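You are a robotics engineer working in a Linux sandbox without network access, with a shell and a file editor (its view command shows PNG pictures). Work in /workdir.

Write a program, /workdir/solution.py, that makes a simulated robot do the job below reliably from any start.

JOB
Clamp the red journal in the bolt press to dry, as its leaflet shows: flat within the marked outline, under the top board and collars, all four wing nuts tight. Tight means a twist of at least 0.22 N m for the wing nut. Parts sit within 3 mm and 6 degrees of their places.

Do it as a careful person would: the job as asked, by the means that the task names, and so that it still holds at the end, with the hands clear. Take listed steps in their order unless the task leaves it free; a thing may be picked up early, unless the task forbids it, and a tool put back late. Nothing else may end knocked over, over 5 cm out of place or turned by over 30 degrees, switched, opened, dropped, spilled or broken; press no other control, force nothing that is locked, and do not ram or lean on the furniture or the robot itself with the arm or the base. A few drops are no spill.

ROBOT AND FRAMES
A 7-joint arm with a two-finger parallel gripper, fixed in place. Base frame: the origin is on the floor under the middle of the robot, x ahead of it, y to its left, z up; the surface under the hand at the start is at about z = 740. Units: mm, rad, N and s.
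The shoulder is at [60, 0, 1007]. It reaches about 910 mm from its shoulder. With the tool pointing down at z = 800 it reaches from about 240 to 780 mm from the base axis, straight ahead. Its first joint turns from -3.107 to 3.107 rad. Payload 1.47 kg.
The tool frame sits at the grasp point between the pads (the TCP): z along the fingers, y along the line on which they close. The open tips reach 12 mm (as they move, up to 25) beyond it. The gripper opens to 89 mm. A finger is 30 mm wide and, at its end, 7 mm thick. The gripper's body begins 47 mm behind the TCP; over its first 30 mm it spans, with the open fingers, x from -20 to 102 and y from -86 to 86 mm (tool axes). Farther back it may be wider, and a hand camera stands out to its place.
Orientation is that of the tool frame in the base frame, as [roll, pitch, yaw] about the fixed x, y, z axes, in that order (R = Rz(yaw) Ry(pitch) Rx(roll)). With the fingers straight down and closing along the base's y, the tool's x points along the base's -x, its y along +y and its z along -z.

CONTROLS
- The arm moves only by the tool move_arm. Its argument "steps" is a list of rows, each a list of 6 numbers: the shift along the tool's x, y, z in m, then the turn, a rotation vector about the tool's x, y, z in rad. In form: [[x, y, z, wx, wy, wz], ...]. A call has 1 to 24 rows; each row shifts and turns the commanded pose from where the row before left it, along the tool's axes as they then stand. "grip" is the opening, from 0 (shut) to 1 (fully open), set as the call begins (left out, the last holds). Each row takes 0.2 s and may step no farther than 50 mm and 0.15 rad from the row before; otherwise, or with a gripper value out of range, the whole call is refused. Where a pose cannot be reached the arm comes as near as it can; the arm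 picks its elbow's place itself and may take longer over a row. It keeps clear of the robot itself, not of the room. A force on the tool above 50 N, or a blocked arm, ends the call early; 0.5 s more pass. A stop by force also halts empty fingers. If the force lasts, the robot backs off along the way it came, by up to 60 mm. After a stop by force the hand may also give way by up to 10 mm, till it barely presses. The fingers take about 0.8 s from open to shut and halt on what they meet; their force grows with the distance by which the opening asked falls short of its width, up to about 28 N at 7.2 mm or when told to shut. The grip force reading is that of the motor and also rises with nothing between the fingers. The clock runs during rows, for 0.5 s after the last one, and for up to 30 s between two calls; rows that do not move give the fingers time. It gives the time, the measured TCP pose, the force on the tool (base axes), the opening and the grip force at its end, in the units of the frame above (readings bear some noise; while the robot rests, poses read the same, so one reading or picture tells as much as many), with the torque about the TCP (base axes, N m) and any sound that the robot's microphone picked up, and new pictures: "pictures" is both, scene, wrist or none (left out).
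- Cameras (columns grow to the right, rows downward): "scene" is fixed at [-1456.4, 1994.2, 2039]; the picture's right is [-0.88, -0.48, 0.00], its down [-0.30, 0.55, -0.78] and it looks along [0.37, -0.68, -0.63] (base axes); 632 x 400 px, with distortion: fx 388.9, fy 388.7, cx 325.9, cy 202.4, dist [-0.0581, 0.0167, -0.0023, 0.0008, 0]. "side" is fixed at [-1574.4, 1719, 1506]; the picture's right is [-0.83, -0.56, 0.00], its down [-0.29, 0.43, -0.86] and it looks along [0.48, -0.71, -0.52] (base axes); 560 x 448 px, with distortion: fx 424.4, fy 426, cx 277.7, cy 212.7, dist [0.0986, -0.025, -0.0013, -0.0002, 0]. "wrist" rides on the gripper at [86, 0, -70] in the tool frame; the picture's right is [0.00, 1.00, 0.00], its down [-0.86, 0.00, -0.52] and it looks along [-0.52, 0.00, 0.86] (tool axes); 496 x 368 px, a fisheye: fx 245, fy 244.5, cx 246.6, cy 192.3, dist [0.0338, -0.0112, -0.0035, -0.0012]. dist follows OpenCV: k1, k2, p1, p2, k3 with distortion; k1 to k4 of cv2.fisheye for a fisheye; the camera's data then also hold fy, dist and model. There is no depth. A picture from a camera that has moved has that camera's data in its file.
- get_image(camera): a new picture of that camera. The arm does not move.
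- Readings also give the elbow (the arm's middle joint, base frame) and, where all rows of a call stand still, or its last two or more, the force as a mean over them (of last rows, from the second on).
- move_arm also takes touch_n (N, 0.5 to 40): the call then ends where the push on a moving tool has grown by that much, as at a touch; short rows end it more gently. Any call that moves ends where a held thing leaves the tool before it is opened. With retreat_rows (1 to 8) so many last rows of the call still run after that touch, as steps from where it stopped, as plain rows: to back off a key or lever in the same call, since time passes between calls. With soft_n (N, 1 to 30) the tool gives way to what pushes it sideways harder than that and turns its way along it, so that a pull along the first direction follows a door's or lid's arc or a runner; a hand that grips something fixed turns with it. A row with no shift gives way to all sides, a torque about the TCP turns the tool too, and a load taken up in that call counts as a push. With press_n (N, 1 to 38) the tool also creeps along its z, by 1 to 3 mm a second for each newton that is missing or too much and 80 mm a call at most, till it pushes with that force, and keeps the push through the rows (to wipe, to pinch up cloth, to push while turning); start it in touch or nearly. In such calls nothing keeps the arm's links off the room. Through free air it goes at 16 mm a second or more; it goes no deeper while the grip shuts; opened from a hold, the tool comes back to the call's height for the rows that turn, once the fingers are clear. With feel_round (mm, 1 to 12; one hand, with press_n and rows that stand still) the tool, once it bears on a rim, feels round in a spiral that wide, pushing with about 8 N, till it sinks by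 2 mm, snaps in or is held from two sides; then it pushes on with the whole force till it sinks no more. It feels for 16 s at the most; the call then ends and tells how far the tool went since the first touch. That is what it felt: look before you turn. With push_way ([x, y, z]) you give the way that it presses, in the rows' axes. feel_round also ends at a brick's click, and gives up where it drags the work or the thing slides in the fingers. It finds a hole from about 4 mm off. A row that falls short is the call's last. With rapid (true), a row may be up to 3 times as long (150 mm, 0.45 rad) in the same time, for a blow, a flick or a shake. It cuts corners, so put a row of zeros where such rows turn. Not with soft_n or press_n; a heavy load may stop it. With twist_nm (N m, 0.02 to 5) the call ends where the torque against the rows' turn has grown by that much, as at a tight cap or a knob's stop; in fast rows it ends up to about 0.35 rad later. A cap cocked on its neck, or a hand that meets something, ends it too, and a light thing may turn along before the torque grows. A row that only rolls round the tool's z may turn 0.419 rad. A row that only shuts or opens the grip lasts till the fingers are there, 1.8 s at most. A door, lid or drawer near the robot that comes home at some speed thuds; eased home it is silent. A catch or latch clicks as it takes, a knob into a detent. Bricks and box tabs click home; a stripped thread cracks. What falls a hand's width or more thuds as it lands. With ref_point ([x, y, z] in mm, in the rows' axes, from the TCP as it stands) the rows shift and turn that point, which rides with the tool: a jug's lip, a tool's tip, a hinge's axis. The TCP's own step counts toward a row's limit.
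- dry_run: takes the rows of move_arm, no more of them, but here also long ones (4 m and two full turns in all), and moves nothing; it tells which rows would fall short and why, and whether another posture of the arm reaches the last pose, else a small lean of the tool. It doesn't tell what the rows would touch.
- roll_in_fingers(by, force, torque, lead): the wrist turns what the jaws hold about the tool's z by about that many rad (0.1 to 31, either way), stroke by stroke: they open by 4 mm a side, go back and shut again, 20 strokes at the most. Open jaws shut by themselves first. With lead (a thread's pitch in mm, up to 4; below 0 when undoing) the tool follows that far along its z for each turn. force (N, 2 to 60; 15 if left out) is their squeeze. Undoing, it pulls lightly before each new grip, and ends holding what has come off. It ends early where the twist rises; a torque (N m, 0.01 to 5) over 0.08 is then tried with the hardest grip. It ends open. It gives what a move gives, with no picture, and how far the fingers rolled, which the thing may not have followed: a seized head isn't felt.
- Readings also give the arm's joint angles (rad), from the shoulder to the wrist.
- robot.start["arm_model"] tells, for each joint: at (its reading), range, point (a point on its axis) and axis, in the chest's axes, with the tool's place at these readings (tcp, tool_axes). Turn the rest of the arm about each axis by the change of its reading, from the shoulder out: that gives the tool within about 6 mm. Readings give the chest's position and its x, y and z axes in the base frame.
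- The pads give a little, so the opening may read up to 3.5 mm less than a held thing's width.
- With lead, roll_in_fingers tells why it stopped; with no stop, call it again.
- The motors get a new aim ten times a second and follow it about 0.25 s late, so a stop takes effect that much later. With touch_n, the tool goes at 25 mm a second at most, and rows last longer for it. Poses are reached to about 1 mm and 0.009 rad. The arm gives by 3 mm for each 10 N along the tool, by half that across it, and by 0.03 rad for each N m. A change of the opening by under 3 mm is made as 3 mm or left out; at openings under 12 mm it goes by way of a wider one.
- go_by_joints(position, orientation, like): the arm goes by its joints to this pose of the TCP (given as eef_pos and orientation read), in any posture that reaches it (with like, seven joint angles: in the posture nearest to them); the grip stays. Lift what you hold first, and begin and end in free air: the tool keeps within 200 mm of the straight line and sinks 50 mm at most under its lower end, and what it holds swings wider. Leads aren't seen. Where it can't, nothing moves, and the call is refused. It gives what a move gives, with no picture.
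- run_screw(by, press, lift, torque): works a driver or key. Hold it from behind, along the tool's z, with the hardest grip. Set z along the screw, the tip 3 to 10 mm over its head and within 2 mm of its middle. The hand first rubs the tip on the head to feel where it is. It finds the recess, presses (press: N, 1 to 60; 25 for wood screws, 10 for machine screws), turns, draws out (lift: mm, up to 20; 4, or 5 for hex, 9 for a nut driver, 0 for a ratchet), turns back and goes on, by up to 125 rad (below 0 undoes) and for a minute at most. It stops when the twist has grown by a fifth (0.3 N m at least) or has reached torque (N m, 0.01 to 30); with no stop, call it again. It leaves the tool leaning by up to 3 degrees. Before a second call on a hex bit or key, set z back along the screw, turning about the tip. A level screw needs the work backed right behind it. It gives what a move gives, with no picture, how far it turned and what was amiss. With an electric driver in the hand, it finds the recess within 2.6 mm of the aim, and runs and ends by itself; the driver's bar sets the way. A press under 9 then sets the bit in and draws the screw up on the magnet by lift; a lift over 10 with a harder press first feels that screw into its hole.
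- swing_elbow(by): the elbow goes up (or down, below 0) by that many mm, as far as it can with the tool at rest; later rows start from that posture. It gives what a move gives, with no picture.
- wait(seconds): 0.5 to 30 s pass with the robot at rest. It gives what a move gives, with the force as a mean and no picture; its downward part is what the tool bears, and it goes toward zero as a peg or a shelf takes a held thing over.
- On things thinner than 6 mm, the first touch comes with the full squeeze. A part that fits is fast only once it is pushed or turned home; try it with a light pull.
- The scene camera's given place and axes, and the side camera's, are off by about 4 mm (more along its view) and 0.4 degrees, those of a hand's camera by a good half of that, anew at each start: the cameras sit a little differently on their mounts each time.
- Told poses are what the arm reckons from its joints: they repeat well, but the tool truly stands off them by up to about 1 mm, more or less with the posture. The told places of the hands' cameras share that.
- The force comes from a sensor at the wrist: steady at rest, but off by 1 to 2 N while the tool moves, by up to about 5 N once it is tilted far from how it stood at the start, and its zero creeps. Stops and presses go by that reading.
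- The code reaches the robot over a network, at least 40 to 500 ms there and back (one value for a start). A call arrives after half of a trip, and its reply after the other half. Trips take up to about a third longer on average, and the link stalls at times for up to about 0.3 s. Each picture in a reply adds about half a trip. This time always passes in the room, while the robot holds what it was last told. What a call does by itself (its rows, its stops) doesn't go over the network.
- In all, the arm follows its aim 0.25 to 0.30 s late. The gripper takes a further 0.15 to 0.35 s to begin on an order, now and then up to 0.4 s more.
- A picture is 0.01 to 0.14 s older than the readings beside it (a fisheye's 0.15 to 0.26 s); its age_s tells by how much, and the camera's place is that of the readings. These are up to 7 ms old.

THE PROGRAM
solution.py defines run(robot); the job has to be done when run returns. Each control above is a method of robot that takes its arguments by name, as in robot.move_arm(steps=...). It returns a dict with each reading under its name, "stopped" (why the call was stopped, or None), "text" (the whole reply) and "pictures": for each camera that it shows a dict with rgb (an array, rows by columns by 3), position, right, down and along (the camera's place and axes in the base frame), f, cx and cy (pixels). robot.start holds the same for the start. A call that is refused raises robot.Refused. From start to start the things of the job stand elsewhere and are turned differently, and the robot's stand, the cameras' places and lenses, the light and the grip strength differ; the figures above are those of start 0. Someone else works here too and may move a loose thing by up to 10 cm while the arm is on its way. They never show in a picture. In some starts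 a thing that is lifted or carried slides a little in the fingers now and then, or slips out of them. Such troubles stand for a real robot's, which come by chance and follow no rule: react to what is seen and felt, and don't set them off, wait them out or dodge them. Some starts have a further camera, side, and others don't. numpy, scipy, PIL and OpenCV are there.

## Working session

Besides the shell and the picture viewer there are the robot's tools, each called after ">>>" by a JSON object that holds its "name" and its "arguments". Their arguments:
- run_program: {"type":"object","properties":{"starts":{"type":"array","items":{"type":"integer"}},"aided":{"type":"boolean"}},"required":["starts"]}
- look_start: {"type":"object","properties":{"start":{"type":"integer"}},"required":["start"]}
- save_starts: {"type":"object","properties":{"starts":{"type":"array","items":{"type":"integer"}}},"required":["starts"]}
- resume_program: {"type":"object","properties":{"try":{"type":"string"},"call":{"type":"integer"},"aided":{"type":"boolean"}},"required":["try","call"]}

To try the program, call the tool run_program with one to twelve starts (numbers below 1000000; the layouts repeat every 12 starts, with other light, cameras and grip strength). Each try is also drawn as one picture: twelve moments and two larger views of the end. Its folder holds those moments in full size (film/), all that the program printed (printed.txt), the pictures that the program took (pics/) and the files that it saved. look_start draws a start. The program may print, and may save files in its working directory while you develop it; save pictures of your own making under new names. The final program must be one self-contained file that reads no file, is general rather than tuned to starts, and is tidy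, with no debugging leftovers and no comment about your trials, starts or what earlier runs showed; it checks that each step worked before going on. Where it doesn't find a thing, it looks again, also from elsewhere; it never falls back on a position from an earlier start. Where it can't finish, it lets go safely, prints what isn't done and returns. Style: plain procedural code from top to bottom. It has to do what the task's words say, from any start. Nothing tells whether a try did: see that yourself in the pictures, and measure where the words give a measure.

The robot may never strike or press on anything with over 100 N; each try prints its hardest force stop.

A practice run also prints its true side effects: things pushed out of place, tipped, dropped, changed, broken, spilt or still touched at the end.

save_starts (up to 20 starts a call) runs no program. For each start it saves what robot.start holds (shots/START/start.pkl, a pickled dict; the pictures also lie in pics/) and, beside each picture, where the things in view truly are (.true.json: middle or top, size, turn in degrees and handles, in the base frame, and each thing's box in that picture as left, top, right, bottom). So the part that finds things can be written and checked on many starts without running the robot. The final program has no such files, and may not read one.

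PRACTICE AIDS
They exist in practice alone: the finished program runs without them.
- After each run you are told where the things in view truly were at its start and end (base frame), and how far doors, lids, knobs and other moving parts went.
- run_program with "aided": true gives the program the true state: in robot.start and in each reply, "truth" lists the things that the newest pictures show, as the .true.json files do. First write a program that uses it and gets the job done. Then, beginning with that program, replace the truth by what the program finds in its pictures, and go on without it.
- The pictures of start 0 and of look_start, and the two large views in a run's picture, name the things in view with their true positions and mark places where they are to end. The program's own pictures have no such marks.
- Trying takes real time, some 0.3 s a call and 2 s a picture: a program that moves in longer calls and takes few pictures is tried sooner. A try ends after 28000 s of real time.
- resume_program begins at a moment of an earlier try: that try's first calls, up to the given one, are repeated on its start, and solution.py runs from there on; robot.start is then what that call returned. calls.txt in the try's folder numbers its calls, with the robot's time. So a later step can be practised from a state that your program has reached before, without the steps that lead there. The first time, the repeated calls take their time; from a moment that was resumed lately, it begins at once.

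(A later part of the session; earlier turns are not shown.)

```bash
cd /workdir; wc -l src/*.py; cat src/a_head.py src/b_arm.py
```

```text
  158 src/a_head.py
   61 src/b_arm.py
  209 src/c_see.py
   69 src/d_map.py
  195 src/e_move.py
  121 src/f_find.py
  159 src/g_hand.py
  238 src/h_job.py
   53 src/x_run.py
 1263 total
"""Clamp the red journal in the bolt press: journal, top board, four collars, four wing nuts.

All lengths are in mm. A pose is a 4 x 4 matrix in the base frame. The origin of a thing lies in
the middle of its underside, that of the press on top of its base.
"""
from functools import lru_cache
from itertools import product
from types import SimpleNamespace

import cv2
import numpy as np
from scipy.optimize import least_squares, minimize
from scipy.spatial.transform import Rotation

TABLE = 740
BASE_HEIGHT = 34
BOLTS = np.array([[94, 48, 0], [-94, -48, 0], [94, -48, 0], [-94, 48, 0]], float)
BOLT_LENGTH = 65
PITCH = 1.25
JOURNAL = (148, 106, 24)
JOURNAL_IN_REST = 8
BOARD = (224, 136, 16)
HANDLE = (90, 20, 28)
BOARD_TOP = JOURNAL[2] + BOARD[2]
COLLAR_RADIUS, COLLAR_HEIGHT = 12, 12
HUB_RADIUS, HUB_HEIGHT = 8.4, 12.5
WING = [(8, 3), (13, 4.5), (20.5, 16.5), (19, 21), (15.5, 22.3), (11, 20), (7.5, 12.5)]
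WING_THICKNESS = 5
NUT_SINKS = 6
PINCH_HEIGHT = 15
HOVER = 55

CELL = 2
MAP_X, MAP_Y = np.arange(160, 1060, CELL), np.arange(-700, 700, CELL)
CLUTTER_HEIGHT, LEAFLET_HEIGHT, SWING_HEIGHT = 75, 270, 170
UP = np.array([0, 0, 1.0])
STILL = [0.0] * 6

S = SimpleNamespace()


class Setback(Exception):
    """Something didn't go as planned; the step is begun again after a fresh look round."""


# ---------------------------------------------------------------- geometry

def pose(place=(0, 0, 0), turn=(0, 0, 0)):
    T = np.eye(4)
    T[:3, :3] = cv2.Rodrigues(np.array(turn, float))[0]
    T[:3, 3] = place
    return T


def level(x, y, z, yaw=0.0):
    return pose((x, y, z), (0, 0, yaw))


def tool_pose(place, yaw, tilt=0.0):
    """Fingers down, the camera's side toward yaw; a tilt swings the fingers toward that side."""
    return level(*place, yaw) @ pose(turn=(np.pi, 0, 0)) @ pose(turn=(0, tilt, 0))


def shifted(T, by):
    return pose(by) @ T


def raised(T, by):
    return shifted(T, by * UP)


def apply(T, points):
    return np.asarray(points, float) @ T[:3, :3].T + T[:3, 3]


def inverse(T):
    return np.linalg.inv(T)


def heading(T, axis=0):
    return np.arctan2(T[1, axis], T[0, axis])


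def wrap(angle, period=2 * np.pi):
    return (angle + period / 2) % period - period / 2


def apart(A, B):
    return np.linalg.norm(A[:2, 3] - B[:2, 3])


def azimuth(place):
    return np.arctan2(place[1], place[0] - S.arm.points[0, 0])


def toward(yaw):
    return np.array([np.cos(yaw), np.sin(yaw), 0])


def turn_between(A, B):
    return cv2.Rodrigues(A[:3, :3].T @ B[:3, :3])[0].ravel()


def blend(A, B, share):
    return shifted(A @ pose(turn=share * turn_between(A, B)), share * (B - A)[:3, 3])


def lattice(xs, ys, zs):
    return np.array(list(product(xs, ys, zs)), float)


def circle(radius, z, count=12, x=0.0, y=0.0):
    a = np.arange(count) * 2 * np.pi / count
    return np.c_[x + radius * np.cos(a), y + radius * np.sin(a), np.full(count, z)]


def cylinder(radius, low, high, x=0.0, y=0.0):
    return np.r_[circle(radius, low, 24, x, y), circle(radius, high, 24, x, y)]


def box(size, low=0.0):
    return lattice((-size[0] / 2, size[0] / 2), (-size[1] / 2, size[1] / 2), (low, low + size[2]))


def skin(*spans):
    """Points all over the faces of a box, 7 mm apart at most."""
    points = lattice(*[np.linspace(a, b, int(abs(b - a) // 7) + 2) for a, b in spans])
    return points[((points == points.min(0)) | (points == points.max(0))).any(1)]


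# ---------------------------------------------------------------- shapes

COLLAR = [cylinder(COLLAR_RADIUS, 0, COLLAR_HEIGHT)]
NUT = [cylinder(HUB_RADIUS, 0, HUB_HEIGHT)] + [
    np.array([(side * x, y * WING_THICKNESS / 2, z) for x, z in WING for y in (1, -1)]) for side in (1, -1)]
SHAPES = dict(collar=COLLAR, nut=NUT, board=[box(BOARD), box(HANDLE, BOARD[2])],
              journal=[box((JOURNAL[0], JOURNAL[2], JOURNAL[1]))])
RADII = dict(collar=COLLAR_RADIUS, nut=HUB_RADIUS)


def tip_length(opening):
    """How far the fingertips reach beyond the TCP; they swing on 55 mm links."""
    return np.sqrt(55 ** 2 - (opening / 2 - 9) ** 2) - 29.3


def finger_blocks(opening):
    tip, half = tip_length(opening), opening / 2
    return [skin((-wide, wide), (side * half, side * (half + thick)), (tip - back, tip - front))
            for side in (1, -1)
            for wide, thick, front, back in ((15, 7, 0, 20), (15, 15, 20, 42), (17, 28, 42, 53), (20, 41, 53, 100))]


@lru_cache
def hand_points(opening):
    body, camera = skin((-38, 38), (-54, 54), (-150, -74)), skin((38, 102), (-30, 30), (-115, -58))
    return np.vstack(finger_blocks(opening) + [body, camera])


# ---------------------------------------------------------------- the arm's joints

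def learn_arm(start):
    model = start['arm_model']
    chest, tool = pose(start['chest position']), pose(model['tcp'])
    chest[:3, :3], tool[:3, :3] = np.transpose(start['chest axes']), np.transpose(model['tool_axes'])
    axes = np.array(model['axis']) @ chest[:3, :3].T
    axes /= np.linalg.norm(axes, axis=1)[:, None]
    low, high = np.transpose(model['range'])
    S.arm = SimpleNamespace(at=np.array(model['at']), low=low + 0.12, high=high - 0.12, axes=axes,
                            points=apply(chest, model['point']), tool=chest @ tool)


def forward(joints):
    """The tool's pose, and a point on each joint's axis and that axis."""
    T, points, axes = np.eye(4), np.empty((7, 3)), np.empty((7, 3))
    for i, turn in enumerate(joints - S.arm.at):
        points[i], axes[i] = apply(T, S.arm.points[i]), T[:3, :3] @ S.arm.axes[i]
        T[:3, :3] = T[:3, :3] @ cv2.Rodrigues(S.arm.axes[i] * turn)[0]
        T[:3, 3] = points[i] - T[:3, :3] @ S.arm.points[i]
    return T @ S.arm.tool, points, axes


def solve(target, joints):
    """Joint angles for a pose, found from the given ones, with the elbow kept up; or None."""
    joints = np.array(joints, float)
    for step in range(50):
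        T, points, axes = forward(joints)
        miss = np.r_[(target - T)[:3, 3] / 300, T[:3, :3] @ turn_between(T, target)]
        J = np.vstack([np.cross(axes, T[:3, 3] - points).T / 300, axes.T])
        back = J.T @ np.linalg.inv(J @ J.T + 1e-3 * np.eye(6))
        elbow_up = -0.3 * joints * np.eye(7)[2] * (step < 30)
        change = back @ (miss - J @ elbow_up) + elbow_up
        joints += change / max(1, np.abs(change).max() / 0.4)
        joints[:6] = np.clip(joints, S.arm.low, S.arm.high)[:6]
        if np.abs(change).max() < 2e-3:
            break
    return joints if np.abs(miss).max() < 3e-3 else None


def postures(target):
    """The ways of reaching a pose, as (awkwardness, joint angles), the easiest first."""
    found = []
    for forearm, wrist in ((0, 1.1), (1.5, 1.1), (-1.5, 1.1), (0, -0.6), (2.7, 1), (-2.7, 1)):
        q = solve(target, [azimuth(target[:3, 3]), 0.2, 0, 1.9, forearm, wrist, 0])
        if q is None:
            continue
        q[6] = wrap(q[6])
        if S.arm.low[6] < q[6] < S.arm.high[6]:
            strain = 2 * abs(q[2]) + 0.3 * abs(q[4]) + 0.5 * (q[5] < 0.2) + max(0, abs(q[6]) - 2.2) + 3 * max(0, q[3] - 2.7)
            found.append((strain + 0.12 * np.abs(q - S.joints).sum(), q))
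    return sorted(found, key=lambda posture: posture[0])


def link_points(joints):
    """Points round the underside of the forearm and the wrist."""
    points = forward(joints)[1]
    spine = np.r_[np.linspace(points[3], points[5], 7), np.linspace(points[5], points[6], 4)]
    return (spine[:, None] + np.r_[circle(56, -10, 12), circle(36, -44, 8), [[0, 0, -56]]]).reshape(-1, 3)
```

```bash
cd /workdir; cat src/c_see.py src/d_map.py
```

```text
# ---------------------------------------------------------------- pictures

def blur(image, sigma):
    return cv2.GaussianBlur(image, (0, 0), sigma)


def ramp(image, zero, one):
    return np.clip((image - zero) / (one - zero), 0, 1)


def disc(radius):
    return cv2.getStructuringElement(cv2.MORPH_ELLIPSE, (2 * radius + 1, 2 * radius + 1))


def colour_maps(rgb):
    """How much each pixel looks like each material, judged against the wood around it."""
    r, g, b = cv2.split(np.log(blur(rgb.astype(np.float32), 0.6) + 8))
    tone = np.dstack([(r + g) / 2, r - g, g - b])
    wood = ((tone > (4, 0.12, 0.2)) & (tone < (6, 0.6, 0.8))).all(2)
    shade, warm, yellow = cv2.split(tone - np.float32(np.median(tone[wood], 0) if wood.any() else (5, 0.25, 0.38)))
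    timber = ramp(np.abs(warm + yellow), 0.3, 0.2) * ramp(np.abs(warm - yellow), 0.16, 0.1) * ramp(shade, -0.9, -0.6)
    light = shade - blur(shade * timber, 18) / (blur(timber, 18) + 0.02)
    mat = ramp(warm, -0.27, -0.35) * ramp(light, 0.2, 0.1)
    grey = ramp(warm + yellow, -0.1, -0.34) * ramp(warm, 0.0, -0.06) * (1 - mat)
    gold = ramp(yellow, 0.08, 0.5)
    groove = cv2.morphologyEx(light, cv2.MORPH_BLACKHAT, disc(4))
    return dict(grey=grey, black=grey * ramp(light, -0.2, -0.45), white=grey * ramp(light, -0.35, -0.15),
                gold=gold, brass=np.maximum(gold, ramp(light + np.maximum(-warm, 0), 0.25, 0.6)),
                bench=np.maximum(timber, mat), dark=ramp(light, -0.25, -0.9), red=ramp(warm - yellow, 0.1, 0.35),
                line=ramp(groove, 0.04, 0.4) * blur(timber, 2))


def project(view, points):
    camera = view.camera @ S.camera_fix
    c = (np.asarray(points, float) - camera[:3, 3]) @ camera[:3, :3]
    radius = np.hypot(c[..., 0], c[..., 1]) + 1e-9
    angle = np.minimum(np.arctan2(radius, c[..., 2]), 1.5)
    bent = angle * np.polyval([*view.dist[::-1], 1], angle ** 2)
    return c[..., :2] * (bent / radius)[..., None] * view.focal + view.middle


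def silhouette(view, solids, corner=(0, 0), size=None, zoom=1):
    """The picture of some convex solids, each given by its corners."""
    mask = np.zeros(view.seen.shape if size is None else size[::-1] * zoom, np.uint8)
    for solid in solids:
        hull = cv2.convexHull(np.float32((project(view, solid) - corner + 0.5) * zoom - 0.5))
        cv2.fillConvexPoly(mask, np.int32(np.round(hull * 16)), 1, shift=4)
    return mask


def make_view(picture, tool, opening):
    camera = np.eye(4)
    camera[:3] = np.transpose([picture[key] for key in ('right', 'down', 'along', 'position')])
    view = SimpleNamespace(camera=camera, dist=picture['dist'][:4], middle=np.array([picture['cx'], picture['cy']]),
                           focal=np.array([picture['f'], picture['fy']]), seen=np.ones(picture['rgb'].shape[:2]))
    rows, columns = np.indices(view.seen.shape)
    inside = np.hypot(columns - view.middle[0], rows - view.middle[1]) < 1.05 * view.focal[0]
    above_body = rows < view.middle[1] + 0.57 * view.focal[1]
    fingers = cv2.dilate(silhouette(view, [apply(tool, block) for block in finger_blocks(opening)]), disc(2))
    view.seen = np.float32(inside & above_body & (fingers == 0))
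    view.maps = colour_maps(picture['rgb'])
    return view


def sample(image, pixels):
    return cv2.remap(image, np.float32(pixels), None, cv2.INTER_LINEAR)


def plan_pixels(view, xs, ys, z):
    """Where the points of a level grid lie in a picture."""
    return project(view, np.stack(np.meshgrid(xs, ys, [z], indexing='ij'), -1)[:, :, 0])


# ---------------------------------------------------------------- fitting shapes to pictures

def climb(score, count):
    """The parameters near zero with the highest score, and that score."""
    best = np.zeros(count)
    for scale in (1, 0.4):
        simplex = best + scale * np.vstack([np.zeros(count), np.eye(count)])
        found = minimize(lambda x: -score(x), best, method='Nelder-Mead',
                         options=dict(initial_simplex=simplex, xatol=0.03, fatol=np.inf))
        best = found.x
    return best, -found.fun


def frame_points(half_x, half_y, z):
    return np.r_[lattice(np.linspace(5 - half_x, half_x - 5, 15), (-half_y, half_y), [z]),
                 lattice((-half_x, half_x), np.linspace(5 - half_y, half_y - 5, 11), [z])]


def round_bolts(radius, z, count):
    return np.vstack([circle(radius, z, count, x, y) for x, y, _ in BOLTS])


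# Marks are (colour map, points at one height, weight): where a thing shows that colour and where not.
OUTLINE_MARKS = [('line', frame_points(76, 55, 0), 1),
                 ('line', np.r_[frame_points(73, 52, 0), frame_points(79, 58, 0)], -1)]
BOLT_MARKS = [('grey', round_bolts(2, z, 4), 0.5) for z in (46, 60)] + [('grey', round_bolts(11, 56, 8), -1)]
HANDLE_MARKS = [('dark', frame_points(41, 6, 40), 1), ('red', frame_points(41, 6, 40), 1),
                ('dark', frame_points(56, 26, 30), -1), ('bench', frame_points(56, 26, 30), 1),
                ('bench', frame_points(80, 55, 16), 1)]
BOARD_MARKS = HANDLE_MARKS + [('line', round_bolts(2, 16, 4), 1), ('line', round_bolts(9, 16, 8), -1)]
HOLE_MARKS = [('dark', round_bolts(3.9, 16, 12), 1), ('dark', round_bolts(6.3, 16, 12), -1)]
STANDING_MARKS = [('red', lattice(np.linspace(-68, 68, 12), [0], [z]), 0.5) for z in (55, 80)] + [
    ('red', lattice(np.linspace(-68, 68, 12), (-11, 11), [104]), 1),
    ('red', lattice(np.linspace(-68, 68, 6), (-30, 30), [112]), -0.5),
    ('red', lattice((-86, 86), (-11, 0, 11), [90]), -1)]
EDGE_MARKS = [('red', lattice(np.linspace(-72.5, 72.5, 24), (-10.5, 10.5), [106]), 1),
              ('red', lattice(np.linspace(-72, 72, 24), (-14, -6.5, 6.5, 14), [106]), -1),
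              ('red', lattice((-72.5, 72.5), (-10.5, 10.5), [106]), 0.3),
              ('red', lattice((-75.5, 75.5), (-10.5, 10.5), [106]), -0.3)]
COVER_MARKS = [('red', frame_points(73, 52, 24), 1), ('red', frame_points(75, 54, 24), -1),
               ('red', frame_points(55, 35, 24), 1)]


def marks_score(views, marks, T):
    total = 0
    for view, (colour, points, weight) in product(views, marks):
        pixels = project(view, apply(T, points))[None]
        total += weight * np.mean(sample(view.maps[colour], pixels) * sample(view.seen, pixels))
    return total / len(views)


def scan(views, marks, guess, reach, swing=np.pi / 2):
    """Tries every level pose within reach and swing of the guess; gives the best and its score."""
    cell = 2.0 if reach > 30 else 1.0
    n, rim = int(reach / cell), int(135 / cell)
    offsets = np.arange(-n - rim, n + rim + 1) * cell
    layers = []
    for colour, points, weight in marks:
        shown = cover = 0
        for view in views:
            pixels = plan_pixels(view, guess[0, 3] + offsets, guess[1, 3] + offsets, guess[2, 3] + points[0, 2])
            shown = shown + sample(view.maps[colour] * view.seen, pixels)
            cover = cover + sample(view.seen, pixels)
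        layers.append(shown / np.maximum(cover, 1) * np.float32(weight / len(points)))
    best = (None, -np.inf)
    for yaw in heading(guess) + np.arange(-swing, swing + 1e-6, cell / 70):
        total = np.zeros((2 * n + 1, 2 * n + 1), np.float32)
        for layer, (_, points, _) in zip(layers, marks):
            for i, j, _ in np.int32(np.round(apply(level(0, 0, 0, yaw), points) / cell)) + rim:
                total += layer[i:i + 2 * n + 1, j:j + 2 * n + 1]
        i, j = np.unravel_index(total.argmax(), total.shape)
        if total[i, j] > best[1]:
            best = (level(*(guess[:3, 3] + [(i - n) * cell, (j - n) * cell, 0]), yaw), total[i, j])
    return best


def refine(views, marks, guess, steps=(1, 1, 0, 0, 0, 0.01)):
    """Fits a pose finely; steps has a size for each of its shifts and turns that is free to change."""
    free = np.diag(steps)[np.flatnonzero(steps)]

    def moved(x):
        return guess @ pose(*np.split(x @ free, 2))

    x, score = climb(lambda x: marks_score(views, marks, moved(x)), len(free))
    return moved(x), score


def locate(view, marks, guess, reach=25, swing=0.25):
    return refine([view], marks, scan([view], marks, guess, reach, swing)[0])


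def fit_solids(view, colour, solids, guess, turn_step):
    """Slides solids about until their silhouette covers the colour best; gives the pose and the overlap."""
    pixels = project(view, apply(guess, np.vstack(solids)))
    corner = np.floor(pixels.min(0)) - 14
    size = np.int32(np.ceil(pixels.max(0)) + 14 - corner)
    zoom = 3
    grid = np.float32(np.dstack(np.indices(size[::-1] * zoom)[::-1]) + 0.5) / zoom - 0.5 + corner
    seen = sample(view.seen, grid)
    shown = sample(view.maps[colour], grid) * seen
    gain = shown - seen / 2

    def moved(x):
        return level(*guess[:3, 3] + [2 * x[0], 2 * x[1], 0], turn_step * x[2:].sum()) @ shifted(guess, -guess[:3, 3])

    def drawn(x):
        return silhouette(view, [apply(moved(x), solid) for solid in solids], corner, size, zoom)

    def score(x):
        mask = drawn(x)
        return cv2.mean(gain, mask)[0] * cv2.countNonZero(mask)

    x, _ = climb(score, 3 if turn_step else 2)
    mask = drawn(x)
    around = cv2.dilate(mask, disc(3 * zoom))
    overlap = (shown * mask).sum() / max(np.maximum(shown * around, mask * seen).sum(), mask.sum() / 2, 1)
    return moved(x), overlap


def calibrate(views, press):
    """Finds how the camera sits on its mount from views of the outline from all sides."""
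    corners = box((152, 110, 0))
    pixels = []
    for view in views:
        rough, _ = scan([view], OUTLINE_MARKS, press, 14, 0.06)
        pixels.append(project(view, apply(refine([view], OUTLINE_MARKS, rough, (1, 1, 2, 0, 0, 0.01))[0], corners)))

    def misses(x):
        S.camera_fix = pose(x[:3], x[3:6] / 200)
        outline = apply(press @ level(x[6], x[7], 0, x[8] / 100), corners)
        return np.r_[np.ravel([project(view, outline) - seen for view, seen in zip(views, pixels)]), x[:6] / 10]

    x = least_squares(misses, np.zeros(9), loss='soft_l1', f_scale=0.4).x
    return press @ level(x[6], x[7], 0, x[8] / 100), np.median(np.abs(misses(x)))


# ---------------------------------------------------------------- loose parts and obstacles

def large_patches(mask, least):
    _, labels, stats, _ = cv2.connectedComponentsWithStats(np.uint8(mask), connectivity=4)
    return np.float32((stats[labels, cv2.CC_STAT_AREA] >= least) & (labels > 0))


def map_clutter(views):
    """Heights of whatever else stands on the table: all that no view shows as bare table."""
    bare = paper = False
    for view in views:
        pixels = plan_pixels(view, MAP_X, MAP_Y, S.table)
        bench = cv2.morphologyEx(view.maps['bench'] * view.seen, cv2.MORPH_CLOSE, disc(1))
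        bare = bare | (sample(large_patches(bench > 0.5, 9000), pixels) > 0.5)
        paper = paper | (sample(large_patches(view.maps['white'] * view.seen > 0.5, 1200), pixels) > 0.5)
    taken = cv2.morphologyEx(np.uint8(~bare), cv2.MORPH_OPEN, disc(9))
    tall = cv2.dilate(np.uint8(paper) & taken, disc(20))
    return np.float32(taken * np.where(tall, LEAFLET_HEIGHT, CLUTTER_HEIGHT))


def spot_parts(view, surface, covered):
    """Patches in one view that may be collars or nuts on a level surface, as (kind, x, y)."""
    pixels = plan_pixels(view, MAP_X, MAP_Y, surface + 8)
    seen = sample(view.seen * (1 - covered), pixels)
    plan = {colour: sample(view.maps[colour], pixels) * seen for colour in ('bench', 'black', 'brass', 'gold')}
    spots = []
    for kind, colour, core, longest in (('collar', 'black', 'black', 40), ('nut', 'brass', 'gold', 58)):
        patches = cv2.morphologyEx(np.uint8(plan[colour] > 0.4), cv2.MORPH_CLOSE, disc(2))
        count, labels, stats, middles = cv2.connectedComponentsWithStats(patches)
        for label in range(1, count):
            (_, _, width, height, area), (j, i) = stats[label], middles[label]
            if area * CELL ** 2 < 180 or max(width, height) * CELL > longest:
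                continue
            around = sample(plan['bench'], circle(longest / 2 / CELL + 3, 0, 24, j, i)[None, :, :2])
            if around.mean() > 0.55 and plan[core][labels == label].mean() > 0.15:
                spots.append((kind, MAP_X[0] + i * CELL, MAP_Y[0] + j * CELL))
    return spots


def resting_poses(kind, place):
    """The ways in which a part can stand or lie with its middle at a place."""
    turns = np.arange(0, 2 * np.pi, np.pi / 8)
    lying = pose((0, 0, RADII[kind]), (np.pi / 2, 0, 0)) @ pose((0, 0, -10 if kind == 'nut' else -6))
    standing = [level(*place, yaw) for yaw in turns[:8 if kind == 'nut' else 1]]
    return standing + [level(*place, yaw) @ lying for yaw in turns[:16 if kind == 'nut' else 8]]


def is_upright(T):
    return T[2, 2] > 0.9


def fit_part(view, kind, place):
    """The pose of a part near a place, and how well it matches the picture."""
    colour = 'brass' if kind == 'nut' else 'grey'

    def lit(T):
        """Of a collar, only what faces up looks grey."""
        return NUT if kind == 'nut' else [COLLAR[0][apply(T, COLLAR[0])[:, 2] > place[2] + 11]]

    def rough(T):
        mask = silhouette(view, [apply(T, solid) for solid in lit(T)])
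        return (cv2.mean(view.maps[colour], mask)[0] - 0.5) * cv2.countNonZero(mask)

    poses = sorted(resting_poses(kind, place), key=rough, reverse=True)
    tried = [T for T in poses if is_upright(T)][:2] + [T for T in poses if not is_upright(T)][:4]
    fits = [fit_solids(view, colour, lit(T), T, 0 if kind == 'collar' and is_upright(T) else 0.15) for T in tried]
    return max(fits, key=lambda fit: fit[1])
```

```bash
cd /workdir; cat src/e_move.py src/f_find.py
```

```text
# ---------------------------------------------------------------- keeping clear

def press_solids():
    solids = [box((*BOARD[:2], BASE_HEIGHT), -BASE_HEIGHT)] + [cylinder(4, 0, BOLT_LENGTH, x, y) for x, y, _ in BOLTS]
    if S.journal_in:
        solids.append(box(JOURNAL))
    if S.board_on:
        solids += [box(BOARD, JOURNAL[2]), box(HANDLE, BOARD_TOP)]
    solids += [cylinder(COLLAR_RADIUS, 0, BOARD_TOP + COLLAR_HEIGHT, *BOLTS[i, :2]) for i in S.collars]
    solids += [cylinder(21, 0, BOLT_LENGTH + 16, *BOLTS[i, :2]) for i in S.nuts]
    return [apply(S.press, solid) for solid in solids]


def paint(heights, solid, value):
    cells = np.int32(np.round((solid[:, [1, 0]] - (MAP_Y[0], MAP_X[0])) / CELL))
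    cv2.fillConvexPoly(heights, cv2.convexHull(cells), value)


def map_obstacles(without=None):
    """The height of everything on the table, apart from the thing that is being handled."""
    solids = press_solids() + [apply(S.rest, box((120, 70, 32)))]
    for thing in S.loose:
        if thing is not without:
            solids += [apply(thing.pose, solid) for solid in SHAPES[thing.kind]]
    heights = np.full((len(MAP_X), len(MAP_Y)), S.table, np.float32)
    for solid in sorted(solids, key=lambda solid: solid[:, 2].max()):
        paint(heights, solid, solid[:, 2].max())
    S.heights = np.maximum(cv2.dilate(heights, np.ones((3, 3))), S.table + cv2.dilate(S.clutter, disc(3)))


def clearance(points):
    i = np.clip(np.int32((points[:, 0] - MAP_X[0]) / CELL + 0.5), 0, len(MAP_X) - 1)
    j = np.clip(np.int32((points[:, 1] - MAP_Y[0]) / CELL + 0.5), 0, len(MAP_Y) - 1)
    return (points[:, 2] - S.heights[i, j]).min()


def choose(options, opening, rise=50):
    """The cheapest of the (cost, tool pose, ...) options that is clear and in reach, also from above."""
    best, least = None, np.inf
    for cost, tool, *details in sorted(options, key=lambda option: option[0]):
        if cost >= least:
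            break
        if min(clearance(apply(tool, hand_points(width))) for width in opening) < 0.5:
            continue
        for strain, joints in postures(tool):
            above = solve(raised(tool, rise), joints)
            if cost + strain < least and above is not None and clearance(link_points(joints)) > 5:
                best, least = (tool, above, *details), cost + strain
                break
    if best is None:
        raise Setback('no clear way to reach it')
    return best


# ---------------------------------------------------------------- moving

def note(reply):
    S.reply = reply
    S.tool = pose(reply['eef_pos'], Rotation.from_euler('xyz', reply['orientation']).as_rotvec())
    S.joints, S.opening = np.array(reply['joint angles']), reply['gripper_width']
    if S.held and S.opening < S.held.width - 2.5:
        kind, S.held = S.held.kind, None
        raise Setback(f'the {kind} slipped out of the fingers')
    return reply['stopped']


def send(rows, **options):
    """Runs the rows; tells why they were stopped, if so."""
    for first in range(0, len(rows), 24):
        stopped = note(S.robot.move_arm(steps=rows[first:first + 24], **options))
        if stopped:
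            return stopped
    return None


def rows_to(target, step):
    shift, turn = (target - S.tool)[:3, 3], turn_between(S.tool, target)
    count = int(max(np.linalg.norm(shift) / step, np.linalg.norm(turn) / 0.13)) + 1
    return [np.r_[blend(S.tool, target, i / count)[:3, :3].T @ shift / count / 1000, turn / count].tolist()
            for i in range(count)]


def move_to(target, step=35):
    if send(rows_to(target, step)):
        raise Setback('the hand met something')


def settle_at(target):
    """Moves to a pose and takes up what the arm falls short of it."""
    for _ in range(3):
        send(rows_to(target, 25) + [STILL])
        if np.abs(target - S.tool)[:3, 3].max() < 0.45 and np.linalg.norm(turn_between(S.tool, target)) < 0.008:
            break


def feel_to(target, step=4, force=4):
    """Moves gently to a pose; tells whether a touch ended the move before it."""
    for _ in range(4):
        before = S.tool
        if not send(rows_to(target, step), touch_n=force):
            return False
        if np.linalg.norm((S.tool - before)[:3, 3]) < 1.2:
            break
    return True


def open_to(opening):
    S.held = None
    send([STILL], grip=opening / 89)


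def shut():
    """Shuts the fingers; gives the width at which they come to rest."""
    send([STILL], grip=0.0)
    for _ in range(3):
        if S.reply['gripper_force'] > 15:
            break
        send([STILL])
    return S.opening


def moving_points():
    points = hand_points(round(S.opening))
    return np.r_[points, S.held.points] if S.held else points


def line_clearance(A, B):
    return min(clearance(apply(blend(A, B, share), moving_points())) for share in np.linspace(0.2, 0.8, 7))


def lift_over(tool, joints, pull):
    """The pose over this one, drawn in by pull, from which the arm can swing freely; and its joint angles."""
    lowest = apply(tool, moving_points())[:, 2].min()
    pull = np.clip(np.hypot(*tool[:2, 3]) - 520, 0, pull)
    over = shifted(tool, max(0, S.table + SWING_HEIGHT - lowest) * UP - pull * toward(azimuth(tool[:3, 3])))
    return over, solve(over, joints)


def swing_to(target, joints):
    orientation = Rotation.from_matrix(target[:3, :3]).as_euler('xyz')
    if note(S.robot.go_by_joints(position=target[:3, 3].tolist(), orientation=orientation.tolist(), like=joints.tolist())):
        raise Setback('the arm met something')


def travel(target, joints):
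    """Goes to a pose in free air: straight if it is close by, else up, over by the joints, and down."""
    if np.abs(joints - S.joints).max() < 0.45 and line_clearance(S.tool, target) > 15:
        return move_to(target)
    routes = []
    for pull in (0, 50, 100, 170):
        (start, q_start), (end, q_end) = lift_over(S.tool, S.joints, pull), lift_over(target, joints, pull)
        if q_start is None or q_end is None:
            continue
        swing = min(min(clearance(apply(forward(q)[0], moving_points())), clearance(link_points(q)) + 20)
                    for q in np.linspace(q_start, q_end, 16))
        room = min(swing - 15, line_clearance(S.tool, start), line_clearance(end, target))
        routes.append((min(room, 10) - pull / 100, start, end, q_end))
    if not routes:
        raise Setback('no way there')
    _, start, end, q_end = max(routes, key=lambda route: route[0])
    if np.abs(start - S.tool).max() > 3:
        move_to(start)
    try:
        swing_to(end, q_end)
    except S.robot.Refused:
        home = tool_pose((480, 0, S.table + 330), 0)
        swing_to(home, postures(home)[0][1])
        swing_to(end, q_end)
    if np.abs(target - S.tool).max() > 1:
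        move_to(target)


# ---------------------------------------------------------------- looking

def look():
    send([STILL], pictures='wrist')
    return make_view(S.reply['pictures']['wrist'], S.tool, S.opening)


def camera_at(place, yaw, tilt):
    return tool_pose(place, yaw, tilt) @ pose(-S.lens)


def look_from(poses):
    travel(*choose([(0.2 * rank, tool) for rank, tool in enumerate(poses)], [round(S.opening)], 0))
    return look()


def look_down_on(place, distance=220, yaws=None):
    """A picture of a place from as nearly straight above as the arm can get."""
    yaws = azimuth(place) + np.array([0, 0.8, -0.8]) if yaws is None else yaws
    return look_from([camera_at(place + distance * (np.cos(lean) * UP - np.sin(lean) * toward(yaw)), yaw, lean + 0.25)
                      for lean in (-0.2, 0.1, 0.4, 0.7) for yaw in yaws])


# ---------------------------------------------------------------- finding things

def survey():
    """Pictures of the whole table; every round takes them from other places."""
    shift_x, shift_y = ((0, 0), (-30, 110), (10, -110))[S.surveys % 3]
    S.surveys += 1
    open_to(0)
    stations = [(420, 0, 0.3), (420, 280, 0.3), (660, 280, 0.5), (660, 0, 0.5), (640, -300, 0.5), (420, -300, 0.3)]
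    return [look_from([camera_at((x + shift_x - back, y + shift_y, S.table + 390), np.arctan2(y, 900), tilt)
                       for back in (0, 60, 120)]) for x, y, tilt in stations]


def find(views, marks, height, least, name):
    place, score = scan(views, marks, level(560, -40, height), 460)
    if score < least:
        raise Setback(f"the {name} isn't to be seen")
    return place


def bolt_solids(which=range(4)):
    """The grey that shows of the bolts, with the collars that are on them."""
    low = BOARD_TOP + 1 if S.board_on else 21
    return ([np.r_[cylinder(4, low, BOLT_LENGTH - 2.5, *BOLTS[i, :2]), circle(3, BOLT_LENGTH, 24, *BOLTS[i, :2])] for i in which]
            + [circle(COLLAR_RADIUS, BOARD_TOP + COLLAR_HEIGHT, 24, *BOLTS[i, :2]) for i in which if i in S.collars])


def keep_bolt_order(press):
    return press @ level(0, 0, 0, np.pi * (abs(wrap(heading(press) - heading(S.press))) > np.pi / 2))


def find_press(views):
    height = S.table + BASE_HEIGHT
    if S.board_on:
        place = raised(find(views, HANDLE_MARKS, height + JOURNAL[2], 2, 'press'), -JOURNAL[2])
    else:
        place = find(views, BOLT_MARKS + OUTLINE_MARKS, height, 0.35, 'press')
    S.press = keep_bolt_order(place)


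def measure_press():
    """Looks at the press from above and places it by its bolts; gives the picture."""
    view = look_down_on(S.press[:3, 3] + 30 * UP, 210, heading(S.press) + np.array([0.5, -0.5]) * np.pi)
    guess = scan([view], BOLT_MARKS, S.press, 20, 0.15)[0] if not S.board_on else raised(
        scan([view], HANDLE_MARKS, raised(S.press, JOURNAL[2]), 20, 0.15)[0], -JOURNAL[2])
    press, overlap = fit_solids(view, 'grey', bolt_solids(), guess, 0.02)
    if overlap < 0.4:
        raise Setback("the press isn't where it was")
    S.press = press
    return view


def find_parts(views):
    """All loose collars and nuts, on the table or on the top board."""
    sightings = []
    for view in views:
        press = silhouette(view, press_solids())
        spots = [(*spot, S.table) for spot in spot_parts(view, S.table, press)]
        if S.board_on:
            top = S.press[2, 3] + BOARD_TOP
            fittings = [apply(S.press, cylinder(13, BOARD_TOP, BOLT_LENGTH + 16, x, y)) for x, y, _ in BOLTS]
            spots += [(*spot, top) for spot in spot_parts(view, top, silhouette(view, fittings))
                      if (np.abs(apply(inverse(S.press), [*spot[1:], top])[:2]) < np.array(BOARD[:2]) / 2).all()]
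        sightings += [(np.linalg.norm(view.camera[:3, 3] - place), view, kind, np.array(place)) for kind, *place in spots]
    parts = []
    for _, view, kind, place in sorted(sightings, key=lambda sighting: sighting[0]):
        if all(np.linalg.norm(middle_of(part)[:2] - place[:2]) > 16 for part in parts):
            T, overlap = fit_part(view, kind, place)
            if overlap > 0.55:
                parts.append(SimpleNamespace(kind=kind, pose=T, floor=place[2]))
    return parts


def middle_of(part):
    return apply(part.pose, (0, 0, 10 if part.kind == 'nut' else 6))


def take_stock():
    """Finds everything anew."""
    views = survey()
    S.clutter = map_clutter(views)
    find_press(views)
    S.loose = []
    if not S.journal_in:
        S.rest = find(views, STANDING_MARKS, S.table + JOURNAL_IN_REST, 0.6, 'standing journal')
        S.loose.append(SimpleNamespace(kind='journal', pose=S.rest))
    if not S.board_on:
        S.loose.append(SimpleNamespace(kind='board', pose=find(views, BOARD_MARKS, S.table, 2.5, 'top board')))
    S.loose += find_parts(views)
    paint(S.clutter, apply(S.rest, box((190, 110, 0))), 0)
    paint(S.clutter, apply(S.press, box((260, 170, 0))), 0)
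    map_obstacles()


def loose(kind):
    things = [thing for thing in S.loose if thing.kind == kind]
    if not things:
        raise Setback(f'no {kind} is to be seen')
    return things


def measure_bench():
    """Feels the height of the press's base, and calibrates the camera on the outline."""
    middle = S.press[:3, 3]
    views = [look_from([camera_at(middle + (100 - 50 * tilt) * toward(yaw) + 220 * UP, yaw, tilt) for tilt in (0, 0.2, 0.4)])
             for yaw in azimuth(middle) + np.array([2.35, 0.8, -0.8, -2.35])]
    press, miss = calibrate(views, S.press)
    if miss > 0.5:
        raise Setback("the outline isn't seen clearly")
    tool, joints = choose([(abs(turn), tool_pose(middle + (tip_length(0) + 12) * UP, azimuth(middle) + turn))
                           for turn in np.arange(-2, 2.1, 0.5)], [0])
    travel(raised(tool, 50), joints)
    move_to(tool)
    if not feel_to(raised(tool, -25), step=1.5, force=3):
        raise Setback("the press isn't under the fingers")
    press[2, 3] = S.tool[2, 3] - tip_length(0)
    move_to(raised(tool, 50))
    S.table = press[2, 3] - BASE_HEIGHT
    S.press = calibrate(views, press)[0]
    S.calibrated = True
```

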